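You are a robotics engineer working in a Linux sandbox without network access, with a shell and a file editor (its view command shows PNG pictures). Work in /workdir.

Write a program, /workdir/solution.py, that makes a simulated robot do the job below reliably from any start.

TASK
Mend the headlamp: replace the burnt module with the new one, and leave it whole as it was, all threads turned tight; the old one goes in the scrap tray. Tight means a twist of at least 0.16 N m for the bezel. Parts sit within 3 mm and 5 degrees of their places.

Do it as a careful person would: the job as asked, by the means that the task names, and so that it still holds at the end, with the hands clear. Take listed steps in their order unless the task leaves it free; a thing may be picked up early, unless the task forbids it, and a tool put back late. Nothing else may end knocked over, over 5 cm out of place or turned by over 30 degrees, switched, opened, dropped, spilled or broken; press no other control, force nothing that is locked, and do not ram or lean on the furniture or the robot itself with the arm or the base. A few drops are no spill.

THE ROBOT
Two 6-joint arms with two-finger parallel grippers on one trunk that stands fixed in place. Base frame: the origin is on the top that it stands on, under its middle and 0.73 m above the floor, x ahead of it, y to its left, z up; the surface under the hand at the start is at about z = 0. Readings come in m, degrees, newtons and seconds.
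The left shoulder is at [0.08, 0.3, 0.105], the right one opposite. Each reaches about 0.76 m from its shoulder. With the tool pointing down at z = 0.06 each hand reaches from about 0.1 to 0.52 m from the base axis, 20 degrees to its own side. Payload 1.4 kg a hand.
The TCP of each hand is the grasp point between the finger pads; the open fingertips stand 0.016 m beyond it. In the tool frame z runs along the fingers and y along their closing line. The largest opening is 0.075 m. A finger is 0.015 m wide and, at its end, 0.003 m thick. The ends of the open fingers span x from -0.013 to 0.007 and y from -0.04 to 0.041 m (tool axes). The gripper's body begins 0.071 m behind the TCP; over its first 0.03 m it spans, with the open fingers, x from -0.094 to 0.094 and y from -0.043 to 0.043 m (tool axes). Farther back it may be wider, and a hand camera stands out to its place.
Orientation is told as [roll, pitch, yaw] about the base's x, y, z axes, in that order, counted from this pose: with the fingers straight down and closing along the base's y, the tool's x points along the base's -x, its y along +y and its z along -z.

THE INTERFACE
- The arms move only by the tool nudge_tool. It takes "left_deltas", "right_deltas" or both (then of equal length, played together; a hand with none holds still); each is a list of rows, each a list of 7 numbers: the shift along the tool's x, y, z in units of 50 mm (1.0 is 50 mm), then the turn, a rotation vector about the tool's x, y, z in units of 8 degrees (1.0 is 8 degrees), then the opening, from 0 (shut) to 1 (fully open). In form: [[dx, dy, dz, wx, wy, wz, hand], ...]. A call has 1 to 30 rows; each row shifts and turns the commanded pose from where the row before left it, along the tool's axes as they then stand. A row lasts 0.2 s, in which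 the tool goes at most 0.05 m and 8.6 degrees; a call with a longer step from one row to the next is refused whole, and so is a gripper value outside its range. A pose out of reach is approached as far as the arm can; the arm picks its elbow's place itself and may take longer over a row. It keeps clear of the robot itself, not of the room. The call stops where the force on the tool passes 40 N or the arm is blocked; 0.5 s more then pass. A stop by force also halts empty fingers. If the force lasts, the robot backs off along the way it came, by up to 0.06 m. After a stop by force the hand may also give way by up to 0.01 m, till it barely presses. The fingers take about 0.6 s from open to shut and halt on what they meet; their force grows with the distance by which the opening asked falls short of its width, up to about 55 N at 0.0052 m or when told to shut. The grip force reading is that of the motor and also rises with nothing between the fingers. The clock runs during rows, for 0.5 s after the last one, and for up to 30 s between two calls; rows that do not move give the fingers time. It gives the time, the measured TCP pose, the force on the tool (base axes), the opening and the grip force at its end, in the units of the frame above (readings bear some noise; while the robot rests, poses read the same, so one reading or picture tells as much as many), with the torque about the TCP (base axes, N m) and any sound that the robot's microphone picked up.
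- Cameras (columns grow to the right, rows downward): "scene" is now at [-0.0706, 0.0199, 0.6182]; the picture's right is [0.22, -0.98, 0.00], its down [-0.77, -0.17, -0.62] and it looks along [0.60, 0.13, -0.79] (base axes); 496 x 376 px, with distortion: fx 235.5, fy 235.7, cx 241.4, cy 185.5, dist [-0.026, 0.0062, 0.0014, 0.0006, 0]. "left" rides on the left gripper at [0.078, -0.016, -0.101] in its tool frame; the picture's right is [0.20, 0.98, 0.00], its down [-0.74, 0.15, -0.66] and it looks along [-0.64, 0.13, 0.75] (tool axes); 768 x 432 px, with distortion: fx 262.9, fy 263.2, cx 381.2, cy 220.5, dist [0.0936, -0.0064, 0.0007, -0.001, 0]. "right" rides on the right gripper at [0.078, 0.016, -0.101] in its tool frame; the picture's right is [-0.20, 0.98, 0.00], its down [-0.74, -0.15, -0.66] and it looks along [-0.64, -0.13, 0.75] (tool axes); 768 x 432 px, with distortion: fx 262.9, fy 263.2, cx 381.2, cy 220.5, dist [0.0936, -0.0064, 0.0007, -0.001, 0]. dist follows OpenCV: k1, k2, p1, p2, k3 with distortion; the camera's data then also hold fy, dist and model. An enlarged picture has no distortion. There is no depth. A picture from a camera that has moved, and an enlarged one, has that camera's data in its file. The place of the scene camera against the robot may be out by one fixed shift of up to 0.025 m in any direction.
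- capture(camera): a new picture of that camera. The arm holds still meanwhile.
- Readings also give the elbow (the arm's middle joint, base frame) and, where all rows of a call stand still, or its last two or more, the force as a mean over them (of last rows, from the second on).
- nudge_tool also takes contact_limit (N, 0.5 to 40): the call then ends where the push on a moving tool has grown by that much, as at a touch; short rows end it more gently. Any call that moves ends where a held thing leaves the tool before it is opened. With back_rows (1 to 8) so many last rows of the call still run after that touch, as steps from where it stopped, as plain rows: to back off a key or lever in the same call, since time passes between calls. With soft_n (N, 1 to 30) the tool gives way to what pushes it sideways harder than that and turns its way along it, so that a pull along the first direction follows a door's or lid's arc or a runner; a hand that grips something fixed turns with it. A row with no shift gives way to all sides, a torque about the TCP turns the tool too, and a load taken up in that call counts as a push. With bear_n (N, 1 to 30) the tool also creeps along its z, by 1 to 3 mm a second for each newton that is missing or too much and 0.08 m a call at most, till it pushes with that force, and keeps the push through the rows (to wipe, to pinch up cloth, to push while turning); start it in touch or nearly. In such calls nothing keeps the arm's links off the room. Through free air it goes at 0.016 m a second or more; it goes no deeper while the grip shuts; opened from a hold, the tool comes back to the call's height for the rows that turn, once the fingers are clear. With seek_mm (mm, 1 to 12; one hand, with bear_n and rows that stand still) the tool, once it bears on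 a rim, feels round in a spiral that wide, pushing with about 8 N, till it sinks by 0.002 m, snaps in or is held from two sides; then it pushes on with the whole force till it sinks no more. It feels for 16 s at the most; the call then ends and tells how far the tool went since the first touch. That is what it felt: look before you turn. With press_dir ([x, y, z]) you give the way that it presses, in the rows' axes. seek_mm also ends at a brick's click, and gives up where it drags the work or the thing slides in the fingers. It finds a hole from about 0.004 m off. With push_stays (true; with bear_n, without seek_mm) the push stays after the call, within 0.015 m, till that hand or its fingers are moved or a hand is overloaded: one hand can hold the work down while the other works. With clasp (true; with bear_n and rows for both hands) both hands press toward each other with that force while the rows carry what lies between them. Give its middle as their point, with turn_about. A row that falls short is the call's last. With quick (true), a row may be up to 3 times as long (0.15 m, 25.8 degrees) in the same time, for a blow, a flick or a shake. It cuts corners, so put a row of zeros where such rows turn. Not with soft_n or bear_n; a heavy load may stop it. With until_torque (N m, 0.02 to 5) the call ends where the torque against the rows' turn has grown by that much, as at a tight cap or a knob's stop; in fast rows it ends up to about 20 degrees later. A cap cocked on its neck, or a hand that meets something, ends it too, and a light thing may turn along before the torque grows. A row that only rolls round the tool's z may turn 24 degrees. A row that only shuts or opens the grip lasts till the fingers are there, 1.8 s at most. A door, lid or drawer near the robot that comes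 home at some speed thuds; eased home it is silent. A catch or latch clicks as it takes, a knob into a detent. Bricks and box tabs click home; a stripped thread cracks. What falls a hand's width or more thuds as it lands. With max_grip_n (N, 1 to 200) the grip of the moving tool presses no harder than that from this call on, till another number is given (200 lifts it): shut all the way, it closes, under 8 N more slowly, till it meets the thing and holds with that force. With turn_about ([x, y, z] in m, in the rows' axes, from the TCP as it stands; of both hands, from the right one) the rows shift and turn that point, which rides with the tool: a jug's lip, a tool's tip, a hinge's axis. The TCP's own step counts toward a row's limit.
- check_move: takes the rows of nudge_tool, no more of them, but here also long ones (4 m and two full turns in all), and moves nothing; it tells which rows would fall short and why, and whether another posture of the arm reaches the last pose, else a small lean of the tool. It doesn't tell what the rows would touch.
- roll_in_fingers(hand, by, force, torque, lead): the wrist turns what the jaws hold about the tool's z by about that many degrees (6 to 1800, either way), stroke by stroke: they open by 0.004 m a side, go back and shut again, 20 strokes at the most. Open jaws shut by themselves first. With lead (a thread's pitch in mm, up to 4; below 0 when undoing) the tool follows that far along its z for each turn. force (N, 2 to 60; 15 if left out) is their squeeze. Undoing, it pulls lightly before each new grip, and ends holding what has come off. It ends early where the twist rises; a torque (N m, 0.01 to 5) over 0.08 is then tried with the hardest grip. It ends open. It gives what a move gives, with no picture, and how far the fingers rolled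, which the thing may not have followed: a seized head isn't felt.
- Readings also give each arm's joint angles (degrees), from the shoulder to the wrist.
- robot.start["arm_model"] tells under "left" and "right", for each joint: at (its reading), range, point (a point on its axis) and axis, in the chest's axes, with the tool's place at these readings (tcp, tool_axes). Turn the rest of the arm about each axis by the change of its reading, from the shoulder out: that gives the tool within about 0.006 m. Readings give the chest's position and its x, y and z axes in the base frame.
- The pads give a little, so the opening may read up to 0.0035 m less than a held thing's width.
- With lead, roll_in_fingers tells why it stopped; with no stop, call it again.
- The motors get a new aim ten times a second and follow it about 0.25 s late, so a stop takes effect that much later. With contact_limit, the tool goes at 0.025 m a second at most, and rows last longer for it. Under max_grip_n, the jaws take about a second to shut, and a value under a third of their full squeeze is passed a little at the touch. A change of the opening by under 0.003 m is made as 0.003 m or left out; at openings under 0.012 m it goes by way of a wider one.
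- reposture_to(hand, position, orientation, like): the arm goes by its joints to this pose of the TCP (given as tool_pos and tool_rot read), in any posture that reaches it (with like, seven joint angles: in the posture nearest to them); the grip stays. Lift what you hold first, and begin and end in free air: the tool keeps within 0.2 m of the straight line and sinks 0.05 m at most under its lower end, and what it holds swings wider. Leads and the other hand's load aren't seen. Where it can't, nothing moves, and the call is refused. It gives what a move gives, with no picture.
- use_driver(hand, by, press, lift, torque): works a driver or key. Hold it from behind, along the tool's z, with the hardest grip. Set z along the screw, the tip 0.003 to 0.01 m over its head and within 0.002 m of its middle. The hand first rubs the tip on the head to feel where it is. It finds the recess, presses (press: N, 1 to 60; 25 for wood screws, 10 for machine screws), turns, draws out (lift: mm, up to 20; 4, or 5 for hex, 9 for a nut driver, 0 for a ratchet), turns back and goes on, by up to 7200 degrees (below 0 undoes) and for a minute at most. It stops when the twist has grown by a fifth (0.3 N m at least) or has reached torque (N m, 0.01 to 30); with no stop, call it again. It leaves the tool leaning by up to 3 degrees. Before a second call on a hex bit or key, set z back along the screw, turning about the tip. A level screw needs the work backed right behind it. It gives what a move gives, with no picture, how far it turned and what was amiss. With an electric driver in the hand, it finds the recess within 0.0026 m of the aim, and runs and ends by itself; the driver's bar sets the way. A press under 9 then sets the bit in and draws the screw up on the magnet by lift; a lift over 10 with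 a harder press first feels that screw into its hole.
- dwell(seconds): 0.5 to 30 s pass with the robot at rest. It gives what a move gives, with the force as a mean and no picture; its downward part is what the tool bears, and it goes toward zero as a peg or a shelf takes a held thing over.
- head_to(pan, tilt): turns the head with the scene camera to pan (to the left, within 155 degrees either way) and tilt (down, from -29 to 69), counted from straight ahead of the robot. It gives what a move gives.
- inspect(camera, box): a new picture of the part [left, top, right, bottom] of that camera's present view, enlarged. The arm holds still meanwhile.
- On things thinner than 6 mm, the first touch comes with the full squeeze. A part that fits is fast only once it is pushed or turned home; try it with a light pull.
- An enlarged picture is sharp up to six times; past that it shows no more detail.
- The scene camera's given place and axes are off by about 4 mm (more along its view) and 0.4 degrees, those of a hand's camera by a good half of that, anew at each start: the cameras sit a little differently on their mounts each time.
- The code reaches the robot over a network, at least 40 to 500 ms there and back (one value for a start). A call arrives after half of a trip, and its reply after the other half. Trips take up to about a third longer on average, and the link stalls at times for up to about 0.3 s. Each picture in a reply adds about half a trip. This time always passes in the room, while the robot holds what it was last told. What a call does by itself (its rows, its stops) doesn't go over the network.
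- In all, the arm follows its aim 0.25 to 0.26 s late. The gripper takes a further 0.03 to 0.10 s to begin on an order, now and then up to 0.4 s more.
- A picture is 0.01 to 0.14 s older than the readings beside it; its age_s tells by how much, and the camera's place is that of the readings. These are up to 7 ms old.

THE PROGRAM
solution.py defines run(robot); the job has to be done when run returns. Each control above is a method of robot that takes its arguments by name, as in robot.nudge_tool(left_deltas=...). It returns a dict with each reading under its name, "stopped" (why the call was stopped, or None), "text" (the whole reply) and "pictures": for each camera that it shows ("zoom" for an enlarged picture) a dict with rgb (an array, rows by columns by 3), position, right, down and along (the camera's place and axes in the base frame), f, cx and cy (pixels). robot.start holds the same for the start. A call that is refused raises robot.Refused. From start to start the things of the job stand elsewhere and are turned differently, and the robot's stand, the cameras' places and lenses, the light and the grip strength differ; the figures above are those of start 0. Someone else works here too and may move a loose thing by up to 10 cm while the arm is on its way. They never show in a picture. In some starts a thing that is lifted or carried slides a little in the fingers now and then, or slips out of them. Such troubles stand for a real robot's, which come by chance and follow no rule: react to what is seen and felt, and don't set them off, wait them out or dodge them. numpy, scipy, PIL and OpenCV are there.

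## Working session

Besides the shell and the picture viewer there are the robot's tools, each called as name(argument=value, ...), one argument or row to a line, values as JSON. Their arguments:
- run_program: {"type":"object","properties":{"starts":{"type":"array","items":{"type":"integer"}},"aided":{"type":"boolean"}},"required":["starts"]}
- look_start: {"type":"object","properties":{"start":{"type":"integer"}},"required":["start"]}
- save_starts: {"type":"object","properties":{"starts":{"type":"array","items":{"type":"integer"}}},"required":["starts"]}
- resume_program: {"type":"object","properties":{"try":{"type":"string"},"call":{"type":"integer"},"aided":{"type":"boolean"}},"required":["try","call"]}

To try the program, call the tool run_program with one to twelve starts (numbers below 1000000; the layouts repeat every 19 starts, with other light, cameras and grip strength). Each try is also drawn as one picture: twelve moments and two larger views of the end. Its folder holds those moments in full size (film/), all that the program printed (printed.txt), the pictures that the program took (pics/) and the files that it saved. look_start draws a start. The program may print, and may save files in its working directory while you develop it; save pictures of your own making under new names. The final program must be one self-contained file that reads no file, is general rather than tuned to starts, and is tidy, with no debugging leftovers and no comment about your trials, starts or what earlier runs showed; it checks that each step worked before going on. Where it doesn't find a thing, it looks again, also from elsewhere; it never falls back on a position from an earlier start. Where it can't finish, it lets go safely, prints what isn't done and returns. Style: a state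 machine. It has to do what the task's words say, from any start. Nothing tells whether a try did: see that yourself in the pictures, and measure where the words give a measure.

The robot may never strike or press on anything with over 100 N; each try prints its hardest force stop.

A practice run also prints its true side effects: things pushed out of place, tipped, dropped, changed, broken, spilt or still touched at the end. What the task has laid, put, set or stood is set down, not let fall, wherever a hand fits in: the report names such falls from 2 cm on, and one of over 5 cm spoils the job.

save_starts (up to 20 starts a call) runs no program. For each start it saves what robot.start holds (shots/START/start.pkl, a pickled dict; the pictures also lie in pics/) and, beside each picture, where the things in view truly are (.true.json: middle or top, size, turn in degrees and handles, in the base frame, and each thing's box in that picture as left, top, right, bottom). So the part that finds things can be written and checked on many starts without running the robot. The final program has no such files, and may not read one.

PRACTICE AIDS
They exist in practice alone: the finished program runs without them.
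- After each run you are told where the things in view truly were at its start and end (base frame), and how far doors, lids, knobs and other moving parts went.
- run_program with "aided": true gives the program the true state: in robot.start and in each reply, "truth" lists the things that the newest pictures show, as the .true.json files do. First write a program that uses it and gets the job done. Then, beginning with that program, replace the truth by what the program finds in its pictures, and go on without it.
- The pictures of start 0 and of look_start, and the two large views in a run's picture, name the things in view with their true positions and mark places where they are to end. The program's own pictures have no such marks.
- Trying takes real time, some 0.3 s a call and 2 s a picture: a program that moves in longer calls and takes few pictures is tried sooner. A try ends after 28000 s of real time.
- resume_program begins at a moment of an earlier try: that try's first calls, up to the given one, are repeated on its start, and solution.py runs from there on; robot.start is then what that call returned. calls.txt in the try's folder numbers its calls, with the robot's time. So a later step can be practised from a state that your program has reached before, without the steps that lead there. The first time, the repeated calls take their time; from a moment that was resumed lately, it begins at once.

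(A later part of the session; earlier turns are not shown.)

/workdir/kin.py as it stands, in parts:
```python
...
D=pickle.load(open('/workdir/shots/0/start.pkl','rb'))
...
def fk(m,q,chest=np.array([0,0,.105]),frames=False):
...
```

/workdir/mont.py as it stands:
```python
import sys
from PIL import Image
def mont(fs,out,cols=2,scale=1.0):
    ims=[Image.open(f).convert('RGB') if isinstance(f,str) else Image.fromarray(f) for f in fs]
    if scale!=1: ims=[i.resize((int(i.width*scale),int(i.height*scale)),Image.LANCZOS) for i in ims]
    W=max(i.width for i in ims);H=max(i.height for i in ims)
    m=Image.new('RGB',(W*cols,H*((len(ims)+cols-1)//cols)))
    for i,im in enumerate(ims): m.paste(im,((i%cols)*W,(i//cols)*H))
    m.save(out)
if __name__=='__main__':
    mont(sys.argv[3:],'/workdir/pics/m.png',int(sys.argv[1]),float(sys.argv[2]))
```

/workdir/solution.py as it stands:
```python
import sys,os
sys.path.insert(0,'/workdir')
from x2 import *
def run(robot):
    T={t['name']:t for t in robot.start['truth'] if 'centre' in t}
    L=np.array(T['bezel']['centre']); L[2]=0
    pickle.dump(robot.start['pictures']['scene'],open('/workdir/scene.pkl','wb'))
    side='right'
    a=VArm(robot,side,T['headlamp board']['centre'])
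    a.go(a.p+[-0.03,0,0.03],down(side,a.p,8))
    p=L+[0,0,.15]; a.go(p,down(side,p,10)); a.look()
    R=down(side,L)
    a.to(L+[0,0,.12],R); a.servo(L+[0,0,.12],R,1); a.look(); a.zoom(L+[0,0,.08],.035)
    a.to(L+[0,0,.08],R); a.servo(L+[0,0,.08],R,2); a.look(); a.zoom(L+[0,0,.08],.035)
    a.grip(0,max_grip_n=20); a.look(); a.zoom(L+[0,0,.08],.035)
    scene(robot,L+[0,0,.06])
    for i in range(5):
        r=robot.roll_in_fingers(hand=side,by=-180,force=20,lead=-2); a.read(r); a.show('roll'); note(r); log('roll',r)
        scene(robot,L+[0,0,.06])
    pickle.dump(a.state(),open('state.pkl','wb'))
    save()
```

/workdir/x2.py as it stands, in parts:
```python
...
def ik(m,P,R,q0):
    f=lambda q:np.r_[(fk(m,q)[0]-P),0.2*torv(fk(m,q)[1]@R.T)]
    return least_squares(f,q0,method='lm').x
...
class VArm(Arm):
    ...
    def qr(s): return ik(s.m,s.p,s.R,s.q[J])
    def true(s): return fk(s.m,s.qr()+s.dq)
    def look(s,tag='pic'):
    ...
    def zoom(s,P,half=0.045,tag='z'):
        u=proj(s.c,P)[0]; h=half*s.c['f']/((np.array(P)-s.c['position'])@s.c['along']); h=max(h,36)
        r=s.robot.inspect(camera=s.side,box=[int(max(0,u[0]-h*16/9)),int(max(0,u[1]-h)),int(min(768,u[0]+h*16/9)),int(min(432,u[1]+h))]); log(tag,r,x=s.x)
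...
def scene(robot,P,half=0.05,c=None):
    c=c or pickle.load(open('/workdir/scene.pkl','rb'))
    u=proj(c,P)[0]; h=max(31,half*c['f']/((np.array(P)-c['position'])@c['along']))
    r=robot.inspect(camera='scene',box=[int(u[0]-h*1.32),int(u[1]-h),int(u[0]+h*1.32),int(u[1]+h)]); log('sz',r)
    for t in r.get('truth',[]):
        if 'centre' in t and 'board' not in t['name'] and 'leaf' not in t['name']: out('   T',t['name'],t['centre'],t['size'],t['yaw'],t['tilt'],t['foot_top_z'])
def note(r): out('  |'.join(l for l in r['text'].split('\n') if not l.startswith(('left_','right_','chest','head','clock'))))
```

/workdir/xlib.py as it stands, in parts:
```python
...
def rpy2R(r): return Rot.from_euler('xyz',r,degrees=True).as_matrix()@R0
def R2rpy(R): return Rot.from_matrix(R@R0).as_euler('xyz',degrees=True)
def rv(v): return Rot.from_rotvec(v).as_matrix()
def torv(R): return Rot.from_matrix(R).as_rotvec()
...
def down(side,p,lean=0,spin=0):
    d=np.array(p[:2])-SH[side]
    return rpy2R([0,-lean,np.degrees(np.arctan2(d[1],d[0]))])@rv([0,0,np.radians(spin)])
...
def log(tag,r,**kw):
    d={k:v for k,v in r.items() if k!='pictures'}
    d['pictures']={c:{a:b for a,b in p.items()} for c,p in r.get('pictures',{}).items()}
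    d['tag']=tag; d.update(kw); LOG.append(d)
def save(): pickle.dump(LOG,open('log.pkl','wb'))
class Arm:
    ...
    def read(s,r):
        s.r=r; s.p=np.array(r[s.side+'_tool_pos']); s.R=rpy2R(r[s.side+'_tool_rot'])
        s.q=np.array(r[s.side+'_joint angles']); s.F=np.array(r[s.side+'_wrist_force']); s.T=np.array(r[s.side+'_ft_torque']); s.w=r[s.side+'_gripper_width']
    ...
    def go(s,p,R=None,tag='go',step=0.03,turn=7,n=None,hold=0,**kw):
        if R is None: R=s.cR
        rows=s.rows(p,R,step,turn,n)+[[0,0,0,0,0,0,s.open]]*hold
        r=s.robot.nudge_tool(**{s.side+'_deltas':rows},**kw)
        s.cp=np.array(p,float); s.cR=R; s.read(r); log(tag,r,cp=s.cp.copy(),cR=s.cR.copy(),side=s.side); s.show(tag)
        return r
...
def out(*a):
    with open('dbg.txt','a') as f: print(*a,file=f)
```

View /workdir/pics/m.png

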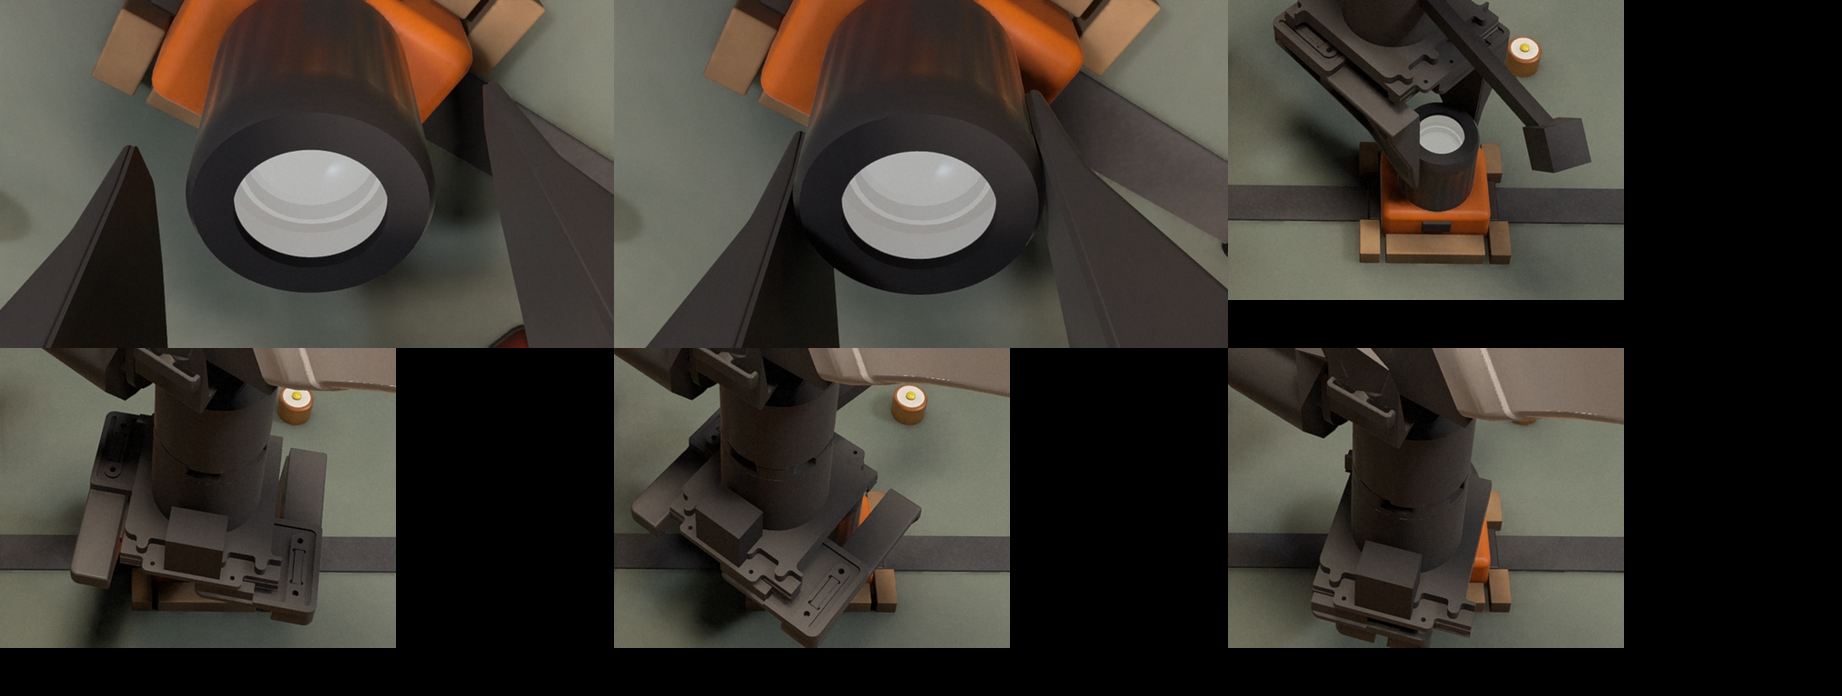

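```bash
cd /workdir
cat > an1.py <<'EOF'
from x2 import *
for run in ('004_start7','004_start4'):
    L=pickle.load(open(f'runs/{run}/log.pkl','rb'))
    for side in ('right','left'):
        m=L[0]['arm_model'][side]; prev=None; E=[];S=[]
        for l in L:
            if l['tag']=='go' and l['side']==side:
                q0=np.array(l[side+'_joint angles'])[J]
                q=ik(m,np.array(l[side+'_tool_pos']),rpy2R(l[side+'_tool_rot']),q0); qc=ik(m,l['cp'],l['cR'],q0)
                if prev is not None:
                    E.append(q-qc);S.append(qc-prev)
                    if run=='004_start7' and side=='left': print(np.round(qc-prev,1),np.round(q-qc,2),'reach' in l['text'])
                prev=qc
        E=np.array(E);S=np.array(S)
        for j in range(6):
            p=S[:,j]>1;n=S[:,j]<-1
            if p.any() and n.any(): print(run,side,j,'half band',np.round((E[n,j].mean()-E[p,j].mean())/2,2),'bias',np.round((E[n,j].mean()+E[p,j].mean())/2,2),'sd',np.round(E[p,j].std(),2),np.round(E[n,j].std(),2))
EOF
python3 an1.py; ls -la --time-style=full-iso runs/004_start*/{solution.py,film.png} runs/005_start6/{solution.py,film.png}
```

```text
004_start7 right 0 half band 0.16 bias 0.07 sd 0.22 0.13
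004_start7 right 1 half band 0.65 bias -0.05 sd 0.29 0.15
004_start7 right 2 half band 0.56 bias 0.2 sd 0.41 0.45
004_start7 right 3 half band 0.26 bias -0.01 sd 0.31 0.36
004_start7 right 5 half band 0.56 bias 0.05 sd 0.13 0.15
[ 48.3  20.5 -31.3   8.8  -0.   -0.1] [-0.12 -0.67  0.29 -0.21  0.1   0.55] False
[ -0.  -11.4  17.3 -15.9  -0.   -0. ] [-0.19  0.89 -0.86  0.76  0.13  0.38] False
[  0.   16.7 -22.   20.3   0.    0. ] [-0.2  -1.18  1.31 -0.93 -0.2  -0.01] False
[  3.9  -2.9   4.9  -2.    0.3 -36.1] [-0.1   1.18 -0.57  0.47 -0.18  0.66] False
[-7.8 -0.   0.  -0.  -0.7 72.3] [ 0.23  1.01 -0.45  0.44  0.28 -0.16] False
[  3.9   2.9  -4.9   2.    0.3 -36.1] [-0.17 -0.61  0.51 -0.6  -0.05  0.51] False
[  3.2 -24.7  32.3  -2.6   0.   -0. ] [-0.38  0.8  -0.68  0.58 -0.2   0.23] False
[  0.   -0.1  11.4 -11.4   0.    0. ] [-0.12  0.47 -0.17  0.1  -0.2   0.29] False
[ 0.   1.5  7.4 -8.9 -0.   0. ] [-0.05 -0.64 -0.19  0.14 -0.2   0.36] False
[ -0.   -9.2   9.6 -10.4  -0.   -0. ] [ 0.07  0.7  -0.37  0.27  0.14  0.27] False
[  0.    7.7 -17.1  19.4   0.    0. ] [-0.19 -0.62  0.77 -0.54 -0.2  -0.09] False
[ 1.2  1.7 -2.1  0.4 -0.   0. ] [-0.37 -0.41  0.52 -0.2  -0.2  -0.14] False
[-1.2 -1.7  2.1 -0.4  0.  -0. ] [ 0.31  0.86 -0.49  0.03 -0.2   0.01] False
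[-1.3 -1.7  2.  -0.3  0.  -0. ] [ 0.3   0.52 -0.29  0.17 -0.2   0.01] False
[ 1.3  1.7 -2.   0.3 -0.   0. ] [-0.1  -0.89  0.93 -0.14 -0.2   0.2 ] False
[-17.6   8.4 -10.8   2.3  -0.    0. ] [ 0.12 -0.41  0.34 -0.13 -0.1  -0.28] False
[-6.8  6.  -9.4 -6.7 -0.   0. ] [ 0.25 -0.56  0.45  0.31  0.17 -0.15] False
[-4.2 -2.2  3.5 -1.3 -0.7 35.9] [ 0.24  0.94 -0.27  0.34  0.42 -0.24] False
[ 11.  -13.3   7.8   5.5   0.7 -35.9] [-0.28  0.74 -0.33 -0.21 -0.25  0.31] False
[-34.3  15.1 -11.2   6.8  -0.5   0.5] [-0.05 -0.93  1.03 -0.69  0.01 -0.65] False
004_start7 left 0 half band 0.21 bias -0.01 sd 0.11 0.11
004_start7 left 1 half band 0.76 bias 0.07 sd 0.23 0.18
004_start7 left 2 half band 0.55 bias 0.13 sd 0.21 0.33
004_start7 left 3 half band 0.42 bias -0.05 sd 0.28 0.21
004_start7 left 5 half band 0.35 bias 0.15 sd 0.04 0.14
004_start4 right 0 half band 0.25 bias 0.04 sd 0.07 0.11
004_start4 right 1 half band 0.61 bias -0.01 sd 0.15 0.14
004_start4 right 2 half band 0.57 bias 0.13 sd 0.14 0.23
004_start4 right 3 half band 0.51 bias 0.08 sd 0.22 0.22
004_start4 right 5 half band 0.35 bias 0.14 sd 0.09 0.27
004_start4 left 0 half band 0.19 bias -0.01 sd 0.13 0.08
004_start4 left 1 half band 0.56 bias 0.05 sd 0.14 0.19
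004_start4 left 2 half band 0.55 bias 0.08 sd 0.2 0.18
004_start4 left 3 half band 0.35 bias 0.12 sd 0.19 0.11
004_start4 left 5 half band 0.32 bias -0.01 sd 0.09 0.1
-rw-r--r-- 1 agent agent 1152127 1970-01-01 00:00:00.000000000 +0000 runs/004_start4/film.png
-rw-r--r-- 1 agent agent    1086 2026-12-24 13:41:30.891496509 +0000 runs/004_start4/solution.py
-rw-r--r-- 1 agent agent 1233087 1970-01-01 00:00:00.000000000 +0000 runs/004_start7/film.png
-rw-r--r-- 1 agent agent    1086 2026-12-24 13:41:30.786300914 +0000 runs/004_start7/solution.py
-rw-r--r-- 1 agent agent  961401 1970-01-01 00:00:00.000000000 +0000 runs/005_start6/film.png
-rw-r--r-- 1 agent agent     960 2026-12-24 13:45:56.069807200 +0000 runs/005_start6/solution.py
```

```bash
cd /workdir; cat >> x2.py <<'EOF'
def jgo(a,Q,tag='j',hold=0,opens=None,**kw):
    rows=[];cp,cR=a.cp,a.cR
    for i,q in enumerate(np.atleast_2d(Q)):
        P,R=fk(a.m,q); u,_,vt=np.linalg.svd(R); R=u@vt
        if opens is not None: a.open=opens[i]
        rows.append([float(v) for v in (*(cR.T@(P-cp)/.05),*(np.degrees(torv(cR.T@R))/8),a.open)]); cp,cR=P,R
    rows+=[[0,0,0,0,0,0,a.open]]*hold
    r=a.robot.nudge_tool(**{a.side+'_deltas':rows},**kw); a.cp,a.cR=cp,cR; a.read(r); log(tag,r,cp=cp,cR=cR,side=a.side,qc=np.array(q))
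    return r
EOF
cat > solution.py <<'EOF'
import sys,os
sys.path.insert(0,'/workdir')
from x2 import *
def run(robot):
    T={t['name']:t for t in robot.start['truth'] if 'centre' in t}
    L=np.array(T['bezel']['centre']); L[2]=0
    side='right'
    a=VArm(robot,side,T['headlamp board']['centre']); a.m=robot.start['arm_model'][side]
    p=np.array([.36,-.2,.09]); a.go(p,down(side,p,0))
    q0=ik(a.m,a.cp,a.cR,a.q[J])
    for sg in (np.array([1,1,1,1,1,1]),np.array([-1,-1,-1,-1,-1,-1]),np.array([1,-1,1,-1,1,-1])):
        jgo(a,q0+sg*1.5); jgo(a,q0); out('back',np.round(a.qr()-q0,2))
        for i in range(1,21):
            jgo(a,q0+sg*i*np.array([.06,.12,.12,.1,.08,.1])); out(i,np.round(a.qr()-q0,2),a.r['clock'])
    b=np.array([.2,.7,.55,.4,.25,.35])
    rng=np.random.default_rng(0)
    for mode in (0,1):
      for t in range(5):
        q=q0+rng.uniform(-1,1,6)
        am=[2.2,-1.9,1.6,-1.4,1.25,-1.1,1.0,-.9,.8,-.7,0]
        jgo(a,[q+b*x for x in am for k in range(1+mode)]); out('dither',mode,np.round(a.qr()-q,2),np.round((a.p-a.cp)*1000,1),a.r['clock'])
    save()
EOF
```

```text
(no output)
```

run_program(
  starts=[6],
  aided=true,
)

```text
start 6: the program crashed; ended at 19 s after 24 calls; force stops 0; side effects: none; picture: runs/006_start6/film.png
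truly, at the start (base frame, m): new module middle [0.434, -0.12, 0.023], turned -35.0 degrees; lens middle [0.32, -0.05, 0.08], turned -90.0 degrees; bezel middle [0.32, -0.05, 0.067], turned -90.0 degrees; scrap tray top [0.415, 0.135, 0.016], turned -90.0 degrees; scrap tray middle [0.415, 0.135, 0.022], turned -90.0 degrees; headlamp board middle [0.365, -0.05, 0.012], turned -90.0 degrees; headlamp body middle [0.319, -0.05, 0.031], turned -90.0 degrees; headlamp leaflet middle [0.633, -0.05, 0.133], turned -90.0 degrees
truly, at the end (base frame, m): new module middle [0.434, -0.12, 0.023], turned -35.0 degrees; lens middle [0.32, -0.05, 0.08], turned -90.0 degrees; bezel middle [0.32, -0.05, 0.067], turned -90.0 degrees; scrap tray top [0.415, 0.135, 0.016], turned -90.0 degrees; headlamp body middle [0.319, -0.05, 0.031], turned -90.0 degrees; headlamp board middle [0.365, -0.05, 0.012], turned -90.0 degrees; scrap tray middle [0.415, 0.135, 0.022], turned -90.0 degrees; headlamp leaflet middle [0.633, -0.05, 0.133], turned -90.0 degrees
Traceback (most recent call last):
  File "solution.py", line 12, in run
    jgo(a,q0+sg*1.5); jgo(a,q0); out('back',np.round(a.qr()-q0,2))
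    ~~~^^^^^^^^^^^^^
  File "/workdir/x2.py", line 80, in jgo
    r=a.robot.nudge_tool(**{a.side+'_deltas':rows},**kw); a.cp,a.cR=cp,cR; a.read(r); log(tag,r,cp=cp,cR=cR,side=a.side,qc=np.array(q))
Refused: row 1 steps farther than a row can; nothing moved
```

```bash
cd /workdir; d=$(ls -d runs/*|tail -1); echo $d; cat $d/dbg.txt | cut -c1-160
```

```text
runs/006_start6
go t=1.5 stop=None p=[ 360.  -200.7   87. ] e=[ 0.  -0.7 -3. ] er=[ 0.07  0.76 -0.64] q=[18.1 20.4 89.2 71.1 89.7  0.3] F=[4.8 1.5 0.7] T=[ 0.01  0.02 -0.05] w=
back [ 0.03  0.74  0.71  0.15  0.4  -0.04]
1 [ 0.06  0.66  0.72 -0.08  0.4  -0.  ] 3.8
2 [ 0.05  0.7   0.72  0.08  0.4  -0.02] 4.6
3 [0.07 0.73 0.66 0.01 0.4  0.  ] 5.4
4 [0.24 0.76 0.64 0.3  0.5  0.07] 6.2
5 [0.13 0.66 0.78 0.16 0.5  0.17] 7.0
6 [0.12 0.75 0.7  0.36 0.39 0.16] 7.8
7 [0.32 0.75 0.67 0.38 0.59 0.45] 8.6
8 [0.39 0.78 0.86 0.47 0.48 0.42] 9.3
9 [0.4  0.7  0.95 0.36 0.58 0.53] 10.1
10 [0.41 0.69 1.17 0.44 0.57 0.75] 10.9
11 [0.39 0.81 1.17 0.63 0.57 0.72] 11.7
12 [0.64 0.81 1.29 0.72 0.86 0.87] 12.5
13 [0.63 1.29 1.27 1.16 0.82 1.16] 13.4
14 [0.62 1.35 1.29 1.19 0.82 1.15] 14.2
15 [0.86 1.31 1.36 1.16 1.11 1.39] 15.0
16 [0.79 1.34 1.93 1.25 1.   1.22] 15.8
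17 [0.85 1.37 1.89 1.27 1.1  1.28] 16.5
18 [0.96 1.8  1.93 1.5  1.26 1.59] 17.3
19 [0.99 1.72 1.99 1.42 1.26 1.62] 18.1
20 [1.13 1.89 2.06 1.7  1.44 1.65] 18.9
```

```bash
cd /workdir; cat > solution.py <<'EOF'
import sys,os
sys.path.insert(0,'/workdir')
from x2 import *
def run(robot):
    T={t['name']:t for t in robot.start['truth'] if 'centre' in t}
    side='right'
    a=VArm(robot,side,T['headlamp board']['centre']); a.m=robot.start['arm_model'][side]
    p=np.array([.36,-.2,.08]); a.go(p,down(side,p,0))
    q0=ik(a.m,a.cp,a.cR,a.q[J])
    b=np.array([.2,.7,.55,.4,.25,.35])
    rng=np.random.default_rng(0)
    sg=np.array([1,1,-1,1,1,1])
    pats={'dith':[2.2,-1.9,1.6,-1.4,1.25,-1.1,1.0,-.9,.8,-.7,0],
      'dithslow':[x for x in [2.2,-1.9,1.6,-1.4,1.25,-1.1,1.0,-.9,.8,-.7,0] for k in (0,1)],
      'dithlong':[(-1)**i*x for i,x in enumerate(np.linspace(2.4,0.3,22))]+[0],
      'ramp4':[-3,-3,-2,-1,0,1],'step':[-3,-3,-3,1],'ramp8':[-3,-3,-2.5,-2,-1.5,-1,-.5,0,.5,1],'ease':[-3,-3,-1.5,-.4,.3,.7,.9,1],
      'short':[-1.8,-1.8,0,1]}
    for name,am in pats.items():
      E=[];D=[]
      for t in range(8):
        q=q0+rng.uniform(-.6,.6,6)
        jgo(a,[(q+q0)/2,q]+[q+sg*b*x for x in am]); E.append(a.qr()-q); D.append((a.p-fk(a.m,q)[0])*1000)
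      out(name,'mean',np.round(np.mean(E,0),2),'sd',np.round(np.std(E,0),2),'mm',np.round(np.mean(D,0),1),np.round(np.std(D,0),1))
    save()
EOF
```

```text
(no output)
```

run_program(
  starts=[6,2],
  aided=true,
)

```text
start 6: the program ran to its end; ended at 206 s after 65 calls; force stops 0; side effects: none; picture: runs/007_start6/film.png
truly, at the start (base frame, m): new module middle [0.434, -0.12, 0.023], turned -35.0 degrees; lens middle [0.32, -0.05, 0.08], turned -90.0 degrees; bezel middle [0.32, -0.05, 0.067], turned -90.0 degrees; scrap tray top [0.415, 0.135, 0.016], turned -90.0 degrees; scrap tray middle [0.415, 0.135, 0.022], turned -90.0 degrees; headlamp board middle [0.365, -0.05, 0.012], turned -90.0 degrees; headlamp body middle [0.319, -0.05, 0.031], turned -90.0 degrees; headlamp leaflet middle [0.633, -0.05, 0.133], turned -90.0 degrees
truly, at the end (base frame, m): new module middle [0.434, -0.12, 0.023], turned -35.0 degrees; lens middle [0.32, -0.05, 0.08], turned -90.0 degrees; bezel middle [0.32, -0.05, 0.067], turned -90.0 degrees; scrap tray top [0.415, 0.135, 0.016], turned -90.0 degrees; headlamp body middle [0.319, -0.05, 0.031], turned -90.0 degrees; headlamp board middle [0.365, -0.05, 0.012], turned -90.0 degrees; scrap tray middle [0.415, 0.135, 0.022], turned -90.0 degrees; headlamp leaflet middle [0.633, -0.05, 0.133], turned -90.0 degrees

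start 2: the program ran to its end; ended at 205 s after 65 calls; force stops 0; side effects: none; picture: runs/007_start2/film.png
truly, at the start (base frame, m): new module middle [0.424, -0.172, 0.023], turned -56.0 degrees; lens middle [0.32, 0.0, 0.08], turned -90.0 degrees; bezel middle [0.32, 0.0, 0.067], turned -90.0 degrees; scrap tray top [0.415, 0.185, 0.016], turned -90.0 degrees; scrap tray middle [0.415, 0.185, 0.022], turned -90.0 degrees; headlamp board middle [0.365, 0.0, 0.012], turned -90.0 degrees; headlamp body middle [0.319, 0.0, 0.031], turned -90.0 degrees; headlamp leaflet middle [0.633, 0.0, 0.133], turned -90.0 degrees
truly, at the end (base frame, m): new module middle [0.424, -0.172, 0.023], turned -56.0 degrees; lens middle [0.32, 0.0, 0.08], turned -90.0 degrees; bezel middle [0.32, 0.0, 0.067], turned -90.0 degrees; scrap tray top [0.415, 0.185, 0.016], turned -90.0 degrees; scrap tray middle [0.415, 0.185, 0.022], turned -90.0 degrees; headlamp body middle [0.319, 0.0, 0.031], turned -90.0 degrees; headlamp board middle [0.365, 0.0, 0.012], turned -90.0 degrees; headlamp leaflet middle [0.633, 0.0, 0.133], turned -90.0 degrees
```

```bash
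cd /workdir; for d in $(ls -d runs/*|tail -2); do echo $d; cat $d/dbg.txt | cut -c1-160; done
```

```text
runs/007_start2
go t=1.4 stop=None p=[ 361.  -199.6   77.9] e=[ 1.   0.4 -2.1] er=[ 0.22  0.6  -0.54] q=[18.2 20.7 90.9 68.9 89.6  0.3] F=[4.1 1.6 1.1] T=[ 0.01  0.   -0.03] w=
dith mean [ 0.    0.16  0.23 -0.23  0.06  0.07] sd [0.09 0.1  0.09 0.13 0.08 0.12] mm [-0.1 -0.2 -1.8] [0.4 0.5 0.7]
dithslow mean [ 0.04  0.15  0.13 -0.22  0.07  0.02] sd [0.05 0.08 0.11 0.13 0.06 0.12] mm [ 0.2  0.1 -1.4] [0.5 0.3 0.5]
dithlong mean [ 0.13  0.22  0.13 -0.16  0.09  0.03] sd [0.05 0.1  0.1  0.08 0.04 0.05] mm [-0.2  0.4 -1.7] [0.4 0.2 0.4]
ramp4 mean [ 0.05  0.06  0.17 -0.08 -0.05 -0.06] sd [0.1  0.22 0.21 0.16 0.12 0.1 ] mm [-0.6  0.2 -1. ] [0.3 0.2 0.6]
step mean [ 0.02 -0.2   0.34 -0.06  0.02  0.08] sd [0.09 0.15 0.18 0.12 0.12 0.09] mm [-1.3 -0.3 -0.2] [0.4 0.3 0.5]
ramp8 mean [-0.06 -0.08  0.59 -0.3  -0.07 -0.14] sd [0.07 0.22 0.3  0.21 0.13 0.08] mm [-1.4 -0.7 -1.9] [0.5 0.6 0.6]
ease mean [-0.1  -0.19  0.76 -0.36 -0.11 -0.19] sd [0.06 0.19 0.19 0.17 0.1  0.17] mm [-1.8 -1.  -2. ] [0.2 0.4 0.4]
short mean [ 0.04 -0.33  0.97 -0.43  0.04 -0.07] sd [0.1  0.14 0.17 0.17 0.1  0.11] mm [-2.6 -0.8 -2.1] [0.4 0.7 0.3]
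runs/007_start6
go t=1.4 stop=None p=[ 359.8 -201.3   77. ] e=[-0.2 -1.3 -3. ] er=[-0.06  0.82 -0.74] q=[18.1 20.6 91.1 69.  89.8  0.4] F=[ 1.4  0.3 -0.2] T=[0.04 0.   0.  ] w=
dith mean [ 0.01  0.22  0.   -0.1   0.05  0.08] sd [0.1  0.11 0.18 0.13 0.04 0.11] mm [ 0.3  0.1 -1.2] [0.6 0.5 0.5]
dithslow mean [-0.02  0.22  0.05 -0.04 -0.02  0.  ] sd [0.09 0.07 0.12 0.11 0.08 0.13] mm [-0.2 -0.1 -1.3] [0.4 0.5 0.4]
dithlong mean [ 0.03  0.31 -0.02 -0.    0.05 -0.04] sd [0.07 0.04 0.12 0.11 0.07 0.11] mm [-0.  -0.  -1.5] [0.5 0.4 0.5]
ramp4 mean [ 0.02  0.13  0.1  -0.09 -0.02 -0.16] sd [0.1  0.2  0.14 0.09 0.15 0.11] mm [-0.2  0.  -1.1] [0.4 0.6 0.8]
step mean [-0.01 -0.11  0.24  0.03  0.1  -0.08] sd [0.11 0.08 0.22 0.16 0.1  0.09] mm [-1.  -0.8 -0.3] [0.7 0.6 0.7]
ramp8 mean [-0.11  0.01  0.44 -0.24 -0.13 -0.16] sd [0.09 0.21 0.37 0.25 0.1  0.13] mm [-0.9 -0.6 -1.8] [0.6 0.7 0.8]
ease mean [-0.14 -0.15  0.72 -0.33 -0.08 -0.31] sd [0.07 0.16 0.15 0.13 0.14 0.13] mm [-1.7 -1.4 -2.1] [0.4 0.5 0.4]
short mean [ 0.06 -0.24  0.85 -0.38  0.04 -0.11] sd [0.07 0.17 0.2  0.13 0.12 0.11] mm [-2.3 -0.6 -2.1] [0.4 0.4 0.7]
```

```bash
cd /workdir
cat >> x2.py <<'EOF'
BAND=np.array([.2,.7,.55,.4,.25,.35]); SG=np.array([1,1,-1,1,1,1])
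DITH=[2.2,-1.9,1.6,-1.4,1.25,-1.1,1.0,-.9,.8,-.7,0]
class JArm(VArm):
    def __init__(s,robot,side,B,state=None):
        super().__init__(robot,side,B); s.bias=np.zeros(6)
        if 'arm_model' in robot.start: s.m=robot.start['arm_model'][side]
        s.qc=s.qr(); s.cp,s.cR=fk(s.m,s.qc)
        if state: s.__dict__.update(state)
    def state(s): return {k:getattr(s,k) for k in ('cp','cR','open','dq','seen','bias','qc','m')}
    def qt(s,P,R,q=None): return ik(s.m,np.array(P),R,(s.qc if q is None else q)+s.dq)-s.dq
    def run(s,Q,tag='run',ff=True,**kw):
        Q=np.array(Q); V=np.diff(np.vstack([s.qc,Q]),axis=0)
        C=Q-s.bias+(BAND*np.clip(V/0.08,-1,1) if ff else 0)
        for i in range(0,len(C),28):
            r=jgo(s,C[i:i+28],tag=tag,**kw)
            if r['stopped'] or 'reach' in r['text']: note(r)
            if r['stopped']: break
        s.qc=Q[-1]; s.show(tag); return r
    def line(s,P,R,step=.025,turn=7,**kw):
        P0,R0_=fk(s.m,s.qc+s.dq); w=torv(R0_.T@R); P=np.array(P)
        n=int(max(1,np.ceil(np.linalg.norm(P-P0)/step),np.ceil(np.degrees(np.linalg.norm(w))/turn)))
        Q=[];q=s.qc
        for i in range(1,n+1): q=s.qt(P0+(P-P0)*i/n,R0_@rv(w*i/n),q);Q.append(q)
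        return s.run(Q,**kw)
    def spin(s,P,a0,a1,dz=0,turn=6,**kw):
        n=int(np.ceil(abs(a1-a0)/turn));Q=[];q=s.qc
        for i in range(1,n+1): q=s.qt(np.array(P)+[0,0,dz*i/n],down(s.side,P,0,a0+(a1-a0)*i/n),q);Q.append(q)
        return s.run(Q,**kw)
    def dither(s,P,R):
        q=s.qt(P,R); s.run([q+SG*BAND*x for x in DITH],tag='dith',ff=False); s.bias+=0.6*(s.qr()-q); out('bias',np.round(s.bias,2))
    def show(s,tag):
        r=s.r; P,R=s.true()
        out(f"{tag} t={r['clock']} stop={r['stopped']} true={np.round(P*1000,1)} {np.round(R2rpy(R),1)} q={s.q[J]} F={s.F} T={s.T} w={s.w} g={r[s.side+'_gripper_force']}")
        if 'sound' in r['text'] or 'hear' in r['text']: note(r)
    def grip(s,o,**kw):
        s.open=o; r=s.robot.nudge_tool(**{s.side+'_deltas':[[0,0,0,0,0,0,o]]},**kw); s.read(r); log('grip',r); s.show('grip'); return r
    def truth(s,*names):
        r=s.robot.inspect(camera=s.side,box=[200,50,560,250]); log('tz',r)
        for t in r.get('truth',[]):
            if 'centre' in t and 'board' not in t['name'] and 'leaf' not in t['name'] and 'tray' not in t['name'] and (not names or any(n in t['name'] for n in names)): out('   T',t['name'],t['centre'],t['size'],t['yaw'],t['tilt'],t['foot_top_z'])
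EOF
cat > solution.py <<'EOF'
import sys,os
sys.path.insert(0,'/workdir')
from x2 import *
def run(robot):
    T={t['name']:t for t in robot.start['truth'] if 'centre' in t}
    L=np.array(T['bezel']['centre']); L[2]=0
    side='right'
    a=JArm(robot,side,T['headlamp board']['centre'])
    p=L+[0,0,.15]; a.line(a.p+[-0.03,0,0.03],down(side,a.p,8)); a.line(p,down(side,p,10)); a.look()
    R=down(side,L)
    a.line(L+[0,0,.12],R); a.look(); a.dither(L+[0,0,.12],R); a.look()
    G=L+[0,0,.075]
    a.line(G,R,step=.01); a.look(); a.dither(G,R); a.look()
    a.spin(G,0,90,turn=7)
    for i in range(7):
        a.dither(G,down(side,L,0,90)); a.look()
        a.grip(0,max_grip_n=30)
        a.spin(G,90,-90,dz=0.0005,tag='undo'); note(a.r)
        a.truth('bezel','body')
        a.grip(1)
        a.look()
        a.spin(G,-90,90,turn=7)
        pickle.dump(a.state(),open(f'state{i}.pkl','wb'))
    save()
EOF
```

```text
(no output)
```

run_program(
  starts=[6],
  aided=true,
)

```text
start 6: the program ran to its end; ended at 154 s after 75 calls; force stops 0; side effects: none; picture: runs/008_start6/film.png
truly, at the start (base frame, m): new module middle [0.434, -0.12, 0.023], turned -35.0 degrees; lens middle [0.32, -0.05, 0.08], turned -90.0 degrees; bezel middle [0.32, -0.05, 0.067], turned -90.0 degrees; scrap tray top [0.415, 0.135, 0.016], turned -90.0 degrees; scrap tray middle [0.415, 0.135, 0.022], turned -90.0 degrees; headlamp board middle [0.365, -0.05, 0.012], turned -90.0 degrees; headlamp body middle [0.319, -0.05, 0.031], turned -90.0 degrees; headlamp leaflet middle [0.633, -0.05, 0.133], turned -90.0 degrees
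truly, at the end (base frame, m): new module middle [0.434, -0.12, 0.023], turned -35.0 degrees; lens middle [0.32, -0.05, 0.08], turned -89.0 degrees; bezel middle [0.32, -0.05, 0.072], turned 74.0 degrees; scrap tray top [0.415, 0.135, 0.016], turned -90.0 degrees; headlamp body middle [0.319, -0.05, 0.031], turned -89.0 degrees; headlamp board middle [0.365, -0.05, 0.012], turned -90.0 degrees; scrap tray middle [0.415, 0.135, 0.022], turned -90.0 degrees; headlamp leaflet middle [0.633, -0.05, 0.133], turned -90.0 degrees
```

```bash
cd /workdir; for d in $(ls -d runs/*|tail -1); do echo $d; grep -v "^bias\|^dith\|^run" $d/dbg.txt | cut -c1-200; done
```

```text
runs/008_start6
look [320.8 -49.8 150.1] [-2.08 -8.85 44.66] jump [ 1.8 -1.8  1. ] dq [ 0.66  1.16 -1.8   1.7   2.23 -0.3 ] 0.07 [7 0 1 2]
look [320.  -50.7 120.9] [-0.34 -0.37 44.28] jump [ 0.3 -0.4  0.2] dq [ 0.64  0.57 -1.04  1.01  2.23 -0.84] 0.28 [12 30 30  0]
look [320.1 -49.9 118.5] [-0.1   0.4  43.87] jump [-0.1  0.1 -0.4] dq [ 0.63  0.77 -1.23  1.19  2.19 -0.74] 0.24 [12 26 29  0]
look [319.7 -50.8  72.1] [-0.02  0.43 43.91] jump [ 0.2 -0.9  0.7] dq [ 0.49  0.68 -1.24  1.32  2.12 -0.92] 0.26 [ 2 25 22  0]
look [319.4 -51.2  73.2] [-0.12  0.48 43.83] jump [ 0.1 -0.8 -0.1] dq [ 0.44  0.73 -1.25  1.44  2.21 -0.89] 0.24 [ 3 24 23  0]
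look [319.  -49.   75.8] [  0.27   0.1  -45.84] jump [-0.8  1.1 -0.6] dq [ 0.61  0.76 -1.14  1.29  2.1  -0.8 ] 0.13 [ 8 49  0 22]
grip t=21.3 stop=None true=[319.6 -49.6  75.8] [  0.2   0.1 -46. ] q=[36.3 19.9 92.5 66.6 87.7 83.8] F=[-1.4 -0.8  1. ] T=[ 0.07 -0.01 -0.02] w=0.0461 g=26.1
undo t=28.7 stop=None true=[318.9 -48.6  78.2] [ -0.2  -0.3 133.1] q=[ 50.4  20.   91.8  67.1  87.6 -81.3] F=[1.8 3.1 2.4] T=[-0.09  0.13 -0.06] w=0.0461 g=26.4
right joints allow a turn about the tool's z of: [210.0, -30.0]
   T bezel [0.32, -0.05, 0.068] [0.047, 0.047, 0.048] 88.0 0 [0.044, 0.092]
   T headlamp body [0.319, -0.05, 0.031] [0.304, 0.054, 0.038] -89.0 0 [0.012, 0.05]
grip t=29.8 stop=None true=[318.9 -48.7  78.1] [ -0.1  -0.3 133.4] q=[ 50.3  20.   91.8  67.2  87.6 -81.6] F=[0.8 1.8 0.1] T=[-0.01  0.03 -0.03] w=0.075 g=0.0
look [320.8 -52.5  76.1] [ -0.27  -0.69 132.91] jump [ 1.9 -3.7 -2. ] dq [-0.18  0.32 -0.15  0.53  1.72 -1.13] 0.15 [ 6 61 13  0]
look [319.6 -44.7  78.2] [  0.    -0.21 -45.61] jump [-1.2  4.4  2.6] dq [ 0.57  0.8  -1.44  1.44  1.9  -0.85] 0.12 [ 8 48  0 22]
grip t=41.0 stop=None true=[317.8 -45.9  78.5] [ -0.4  -0.1 -45.6] q=[37.2 20.5 91.2 67.9 88.3 84.1] F=[0.8 1.3 0.7] T=[ 0.   -0.03  0.  ] w=0.0462 g=25.5
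undo t=48.4 stop=None true=[320.9 -50.5  80. ] [ -0.6   0.2 133.6] q=[ 50.2  19.5  92.3  66.8  88.3 -81.9] F=[2.2 2.9 2.5] T=[-0.15  0.07 -0.06] w=0.0462 g=26.4
right joints allow a turn about the tool's z of: [210.0, -30.0]
   T bezel [0.319, -0.05, 0.069] [0.047, 0.047, 0.048] -94.0 1 [0.044, 0.094]
   T headlamp body [0.319, -0.05, 0.031] [0.304, 0.054, 0.038] -89.0 1 [0.012, 0.051]
grip t=49.7 stop=None true=[320.6 -50.4  79.9] [ -0.6   0.3 133.6] q=[ 50.3  19.5  92.3  66.9  88.4 -81.9] F=[1.  1.5 0.8] T=[-0.03 -0.03  0.02] w=0.075 g=0.1
look [321.  -56.7  77.1] [ -0.91   0.4  133.15] jump [ 0.4 -6.2 -2.9] dq [-0.05 -0.34  0.78  0.03  2.03 -1.05] 0.17 [11 62 12  0]
look [318.1 -44.7  78.2] [ -0.5    0.04 -45.64] jump [0.6 5.  2.5] dq [ 0.53  0.72 -1.26  1.33  2.06 -0.84] 0.14 [ 8 46  0 21]
grip t=60.8 stop=None true=[318.3 -46.1  79.3] [ -0.7   0.  -45.7] q=[37.1 20.9 90.5 68.5 88.  84.2] F=[0.6 0.1 0.7] T=[ 0.01 -0.04 -0.02] w=0.0461 g=26.3
undo t=68.3 stop=None true=[320.9 -50.9  81.2] [ -0.6   0.3 133.5] q=[ 50.2  19.4  92.1  67.1  88.2 -81.9] F=[1.5 2.4 3.4] T=[-0.14  0.09 -0.06] w=0.0461 g=25.6
right joints allow a turn about the tool's z of: [210.0, -30.0]
   T bezel [0.32, -0.05, 0.07] [0.047, 0.047, 0.048] 83.0 1 [0.045, 0.094]
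   T headlamp body [0.319, -0.05, 0.031] [0.304, 0.054, 0.038] -89.0 1 [0.012, 0.051]
grip t=69.4 stop=None true=[320.4 -51.6  78.4] [ -0.5   0.3 133.6] q=[ 50.2  19.4  92.7  66.6  88.3 -82.1] F=[0.6 0.  0.6] T=[ 0.    0.   -0.03] w=0.075 g=0.0
look [321.4 -56.6  76.1] [ -0.66   0.2  133.28] jump [ 0.9 -5.  -2.3] dq [-0.11 -0.01  0.27  0.37  2.02 -1.13] 0.17 [ 9 60 12  0]
look [320.2 -44.2  77. ] [  0.04   0.   -45.63] jump [-0.6  5.2  2. ] dq [ 0.59  0.8  -1.29  1.35  2.   -0.81] 0.12 [ 8 48  0 22]
grip t=80.5 stop=None true=[318.4 -46.5  76.9] [ -0.7   0.1 -45.6] q=[36.9 20.9 91.  68.  88.  84. ] F=[-1.   0.5  0.1] T=[-0.03 -0.03 -0.02] w=0.0459 g=26.2
undo t=88.0 stop=None true=[320.7 -50.4  79.1] [ -0.1   0.2 133.3] q=[ 50.2  19.9  91.8  67.3  88.2 -81.7] F=[2.7 2.2 0.5] T=[-0.02  0.01 -0.08] w=0.0456 g=31.6
right joints allow a turn about the tool's z of: [210.0, -30.0]
   T bezel [0.32, -0.05, 0.07] [0.047, 0.047, 0.048] -101.0 0 [0.046, 0.095]
   T headlamp body [0.319, -0.05, 0.031] [0.304, 0.054, 0.038] -89.0 0 [0.012, 0.05]
grip t=89.1 stop=None true=[320.4 -50.8  78.2] [ -0.1   0.2 133.5] q=[ 50.2  19.9  92.1  67.1  88.2 -81.9] F=[1.6 0.2 1.5] T=[ 0.01 -0.04  0.  ] w=0.0746 g=0.0
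look [321.9 -56.9  76.9] [ -0.35   0.6  133.35] jump [ 1.5 -6.1 -1.3] dq [-0.01 -0.12  0.34  0.47  2.42 -1.29] 0.18 [11 59 11  0]
look [318.4 -44.1  75.9] [ -0.37   0.06 -45.73] jump [-1.2  6.5  0.7] dq [ 0.9   0.81 -1.09  1.21  2.35 -0.7 ] 0.14 [ 8 50  0 21]
grip t=100.2 stop=None true=[316.7 -45.5  76.2] [ -0.9   0.1 -45.8] q=[36.9 20.9 90.9 68.2 87.6 84.3] F=[-1.  -0.5  0.1] T=[ 0.02 -0.02 -0.02] w=0.0456 g=26.3
undo t=107.6 stop=None true=[320.  -50.4  78.9] [ -0.4   0.5 133.4] q=[ 50.1  19.6  92.1  67.   88.2 -81.6] F=[2.5 3.1 2.4] T=[-0.06  0.06 -0.09] w=0.0456 g=25.9
right joints allow a turn about the tool's z of: [210.0, -30.0]
   T bezel [0.32, -0.05, 0.071] [0.047, 0.047, 0.048] 77.0 1 [0.047, 0.096]
   T headlamp body [0.319, -0.05, 0.031] [0.304, 0.054, 0.038] -89.0 0 [0.012, 0.05]
grip t=108.7 stop=None true=[320.  -50.3  78.8] [ -0.4   0.5 133.7] q=[ 50.2  19.6  92.1  67.   88.2 -81.9] F=[1.8 1.1 0.4] T=[-0.04  0.02 -0.03] w=0.0746 g=0.0
look [322.9 -55.9  77.6] [ -0.6    0.15 133.12] jump [ 2.9 -5.7 -1.2] dq [-0.17  0.15  0.03  0.51  2.06 -1.23] 0.18 [11 60 12  0]
look [318.6 -43.7  77.4] [ -0.17  -0.1  -45.65] jump [-0.8  5.1  1.8] dq [ 0.57  0.86 -1.36  1.38  2.1  -0.81] 0.16 [ 8 49  0 21]
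grip t=119.8 stop=None true=[317.  -45.4  77.6] [ -0.7   0.  -45.6] q=[37.2 20.7 91.1 68.  88.  84.3] F=[-0.9  0.2 -0.7] T=[0.   0.02 0.  ] w=0.0456 g=26.1
undo t=127.2 stop=None true=[322.1 -51.1  79.7] [ -0.3   0.6 133.4] q=[ 50.2  19.8  91.8  67.2  88.5 -81.8] F=[2.4 1.4 2.5] T=[-0.13  0.1  -0.08] w=0.0456 g=31.7
right joints allow a turn about the tool's z of: [210.0, -30.0]
   T bezel [0.32, -0.05, 0.072] [0.047, 0.047, 0.048] -105.0 0 [0.047, 0.096]
   T headlamp body [0.319, -0.05, 0.031] [0.304, 0.054, 0.038] -89.0 0 [0.012, 0.05]
grip t=128.3 stop=None true=[321.3 -51.5  78.3] [ -0.3   0.4 133.2] q=[ 50.1  19.7  92.4  66.8  88.4 -81.8] F=[0.2 1.3 0.2] T=[ 0.   -0.02 -0.05] w=0.0745 g=0.0
look [322.9 -55.5  76.4] [ -0.44   0.19 132.86] jump [ 1.7 -4.  -2. ] dq [-0.13  0.41 -0.34  0.66  1.89 -1.12] 0.16 [13 62 12  0]
look [318.4 -44.9  77.1] [ -0.13  -0.15 -45.76] jump [-1.9  4.2  1.7] dq [ 0.65  0.77 -1.25  1.32  2.05 -0.81] 0.13 [ 8 49  0 21]
grip t=139.4 stop=None true=[317.1 -45.5  77.3] [ -0.4  -0.  -45.7] q=[37.2 20.5 91.3 67.8 88.1 84.3] F=[-0.6  0.7  0.5] T=[ 0.01 -0.04 -0.02] w=0.0457 g=26.3
undo t=146.8 stop=None true=[321.8 -50.4  78.4] [ -0.5   0.2 133.8] q=[ 50.1  19.6  92.3  66.7  88.3 -82.2] F=[1.4 2.3 0.1] T=[-0.03 -0.03 -0.02] w=0.0457 g=25.9
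right joints allow a turn about the tool's z of: [210.0, -30.0]
   T bezel [0.32, -0.05, 0.072] [0.047, 0.047, 0.048] 74.0 0 [0.047, 0.096]
   T headlamp body [0.319, -0.05, 0.031] [0.304, 0.054, 0.038] -89.0 0 [0.012, 0.05]
grip t=147.9 stop=None true=[320.5 -51.4  77. ] [ -0.3   0.3 133.8] q=[ 50.1  19.6  92.7  66.6  88.4 -82.2] F=[0.9 1.3 1.3] T=[-0.03  0.    0.  ] w=0.0746 g=0.0
look [321.7 -57.1  74.5] [ -0.62   0.37 133.39] jump [ 1.2 -5.7 -2.4] dq [-0.06 -0.12  0.52  0.16  2.1  -1.08] 0.17 [ 9 59 12  0]
```

```bash
cd /workdir
cat > solution.py <<'EOF'
import sys,os
sys.path.insert(0,'/workdir')
from x2 import *
def run(robot):
    L=np.array([.32,-.05,0]); side='right'
    a=JArm(robot,side,[.365,-.05,.012],pickle.load(open('/workdir/runs/008_start6/state6.pkl','rb')))
    a.dq=np.array([.35,.6,-.9,1.0,2.1,-.9])
    G=L+[0,0,.075]; R=down(side,L,0,90)
    a.dither(G,R)
    a.grip(0,max_grip_n=20); a.truth()
    for z in (.01,.02,.03,.04,.05):
        a.line(G+[0,0,z],R,step=.004); a.truth('bezel','body','lens','refl')
    scene(robot,L+[0,0,.08])
    B=np.array([.25,-.17,0]); R2=down(side,B,0,60)
    a.line(B+[0,0,.125],R2); a.line(B+[0,0,.055],R2)
    a.line(B+[0,0,.036],R2,step=.003); a.truth()
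    a.grip(1); a.line(B+[0,0,.13],R2); a.truth()
    scene(robot,L+[0,0,.06],0.02)
    p=L+[-.02,-.02,.125]
    a.line(p,down(side,L,0,0)); a.look(); a.zoom(L+[0,0,.068],.03)
    p=L+[-.05,-.05,.07]
    a.line(p+[0,0,.05],down(side,L,0,0));a.line(p,down(side,L,25,0)); a.look(); a.zoom(L+[0,0,.068],.03)
    a.truth()
    pickle.dump(a.state(),open(f'state.pkl','wb'))
    save()
EOF
```

```text
(no output)
```

resume_program(
  try="008_start6",
  call=75,
  aided=true,
)

```text
start 6: the program ran to its end; ended at 181 s after 30 calls; force stops 0; side effects: none; picture: runs/009_start6/film.png
truly, at the start (base frame, m): new module middle [0.434, -0.12, 0.023], turned -35.0 degrees; lens middle [0.32, -0.05, 0.08], turned -90.0 degrees; bezel middle [0.32, -0.05, 0.067], turned -90.0 degrees; scrap tray top [0.415, 0.135, 0.016], turned -90.0 degrees; scrap tray middle [0.415, 0.135, 0.022], turned -90.0 degrees; headlamp board middle [0.365, -0.05, 0.012], turned -90.0 degrees; headlamp body middle [0.319, -0.05, 0.031], turned -90.0 degrees; headlamp leaflet middle [0.633, -0.05, 0.133], turned -90.0 degrees
truly, at the end (base frame, m): new module middle [0.434, -0.12, 0.023], turned -35.0 degrees; reflector middle [0.32, -0.05, 0.067], turned -89.0 degrees; lens middle [0.321, -0.05, 0.08], turned -89.0 degrees; bezel middle [0.25, -0.169, 0.036], turned 95.0 degrees; burnt module middle [0.32, -0.05, 0.054], turned -89.0 degrees; scrap tray top [0.415, 0.135, 0.016], turned -90.0 degrees; headlamp body middle [0.319, -0.05, 0.031], turned -89.0 degrees; headlamp board middle [0.365, -0.05, 0.012], turned -90.0 degrees; scrap tray middle [0.415, 0.135, 0.022], turned -90.0 degrees; headlamp leaflet middle [0.633, -0.05, 0.133], turned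 -90.0 degrees
```

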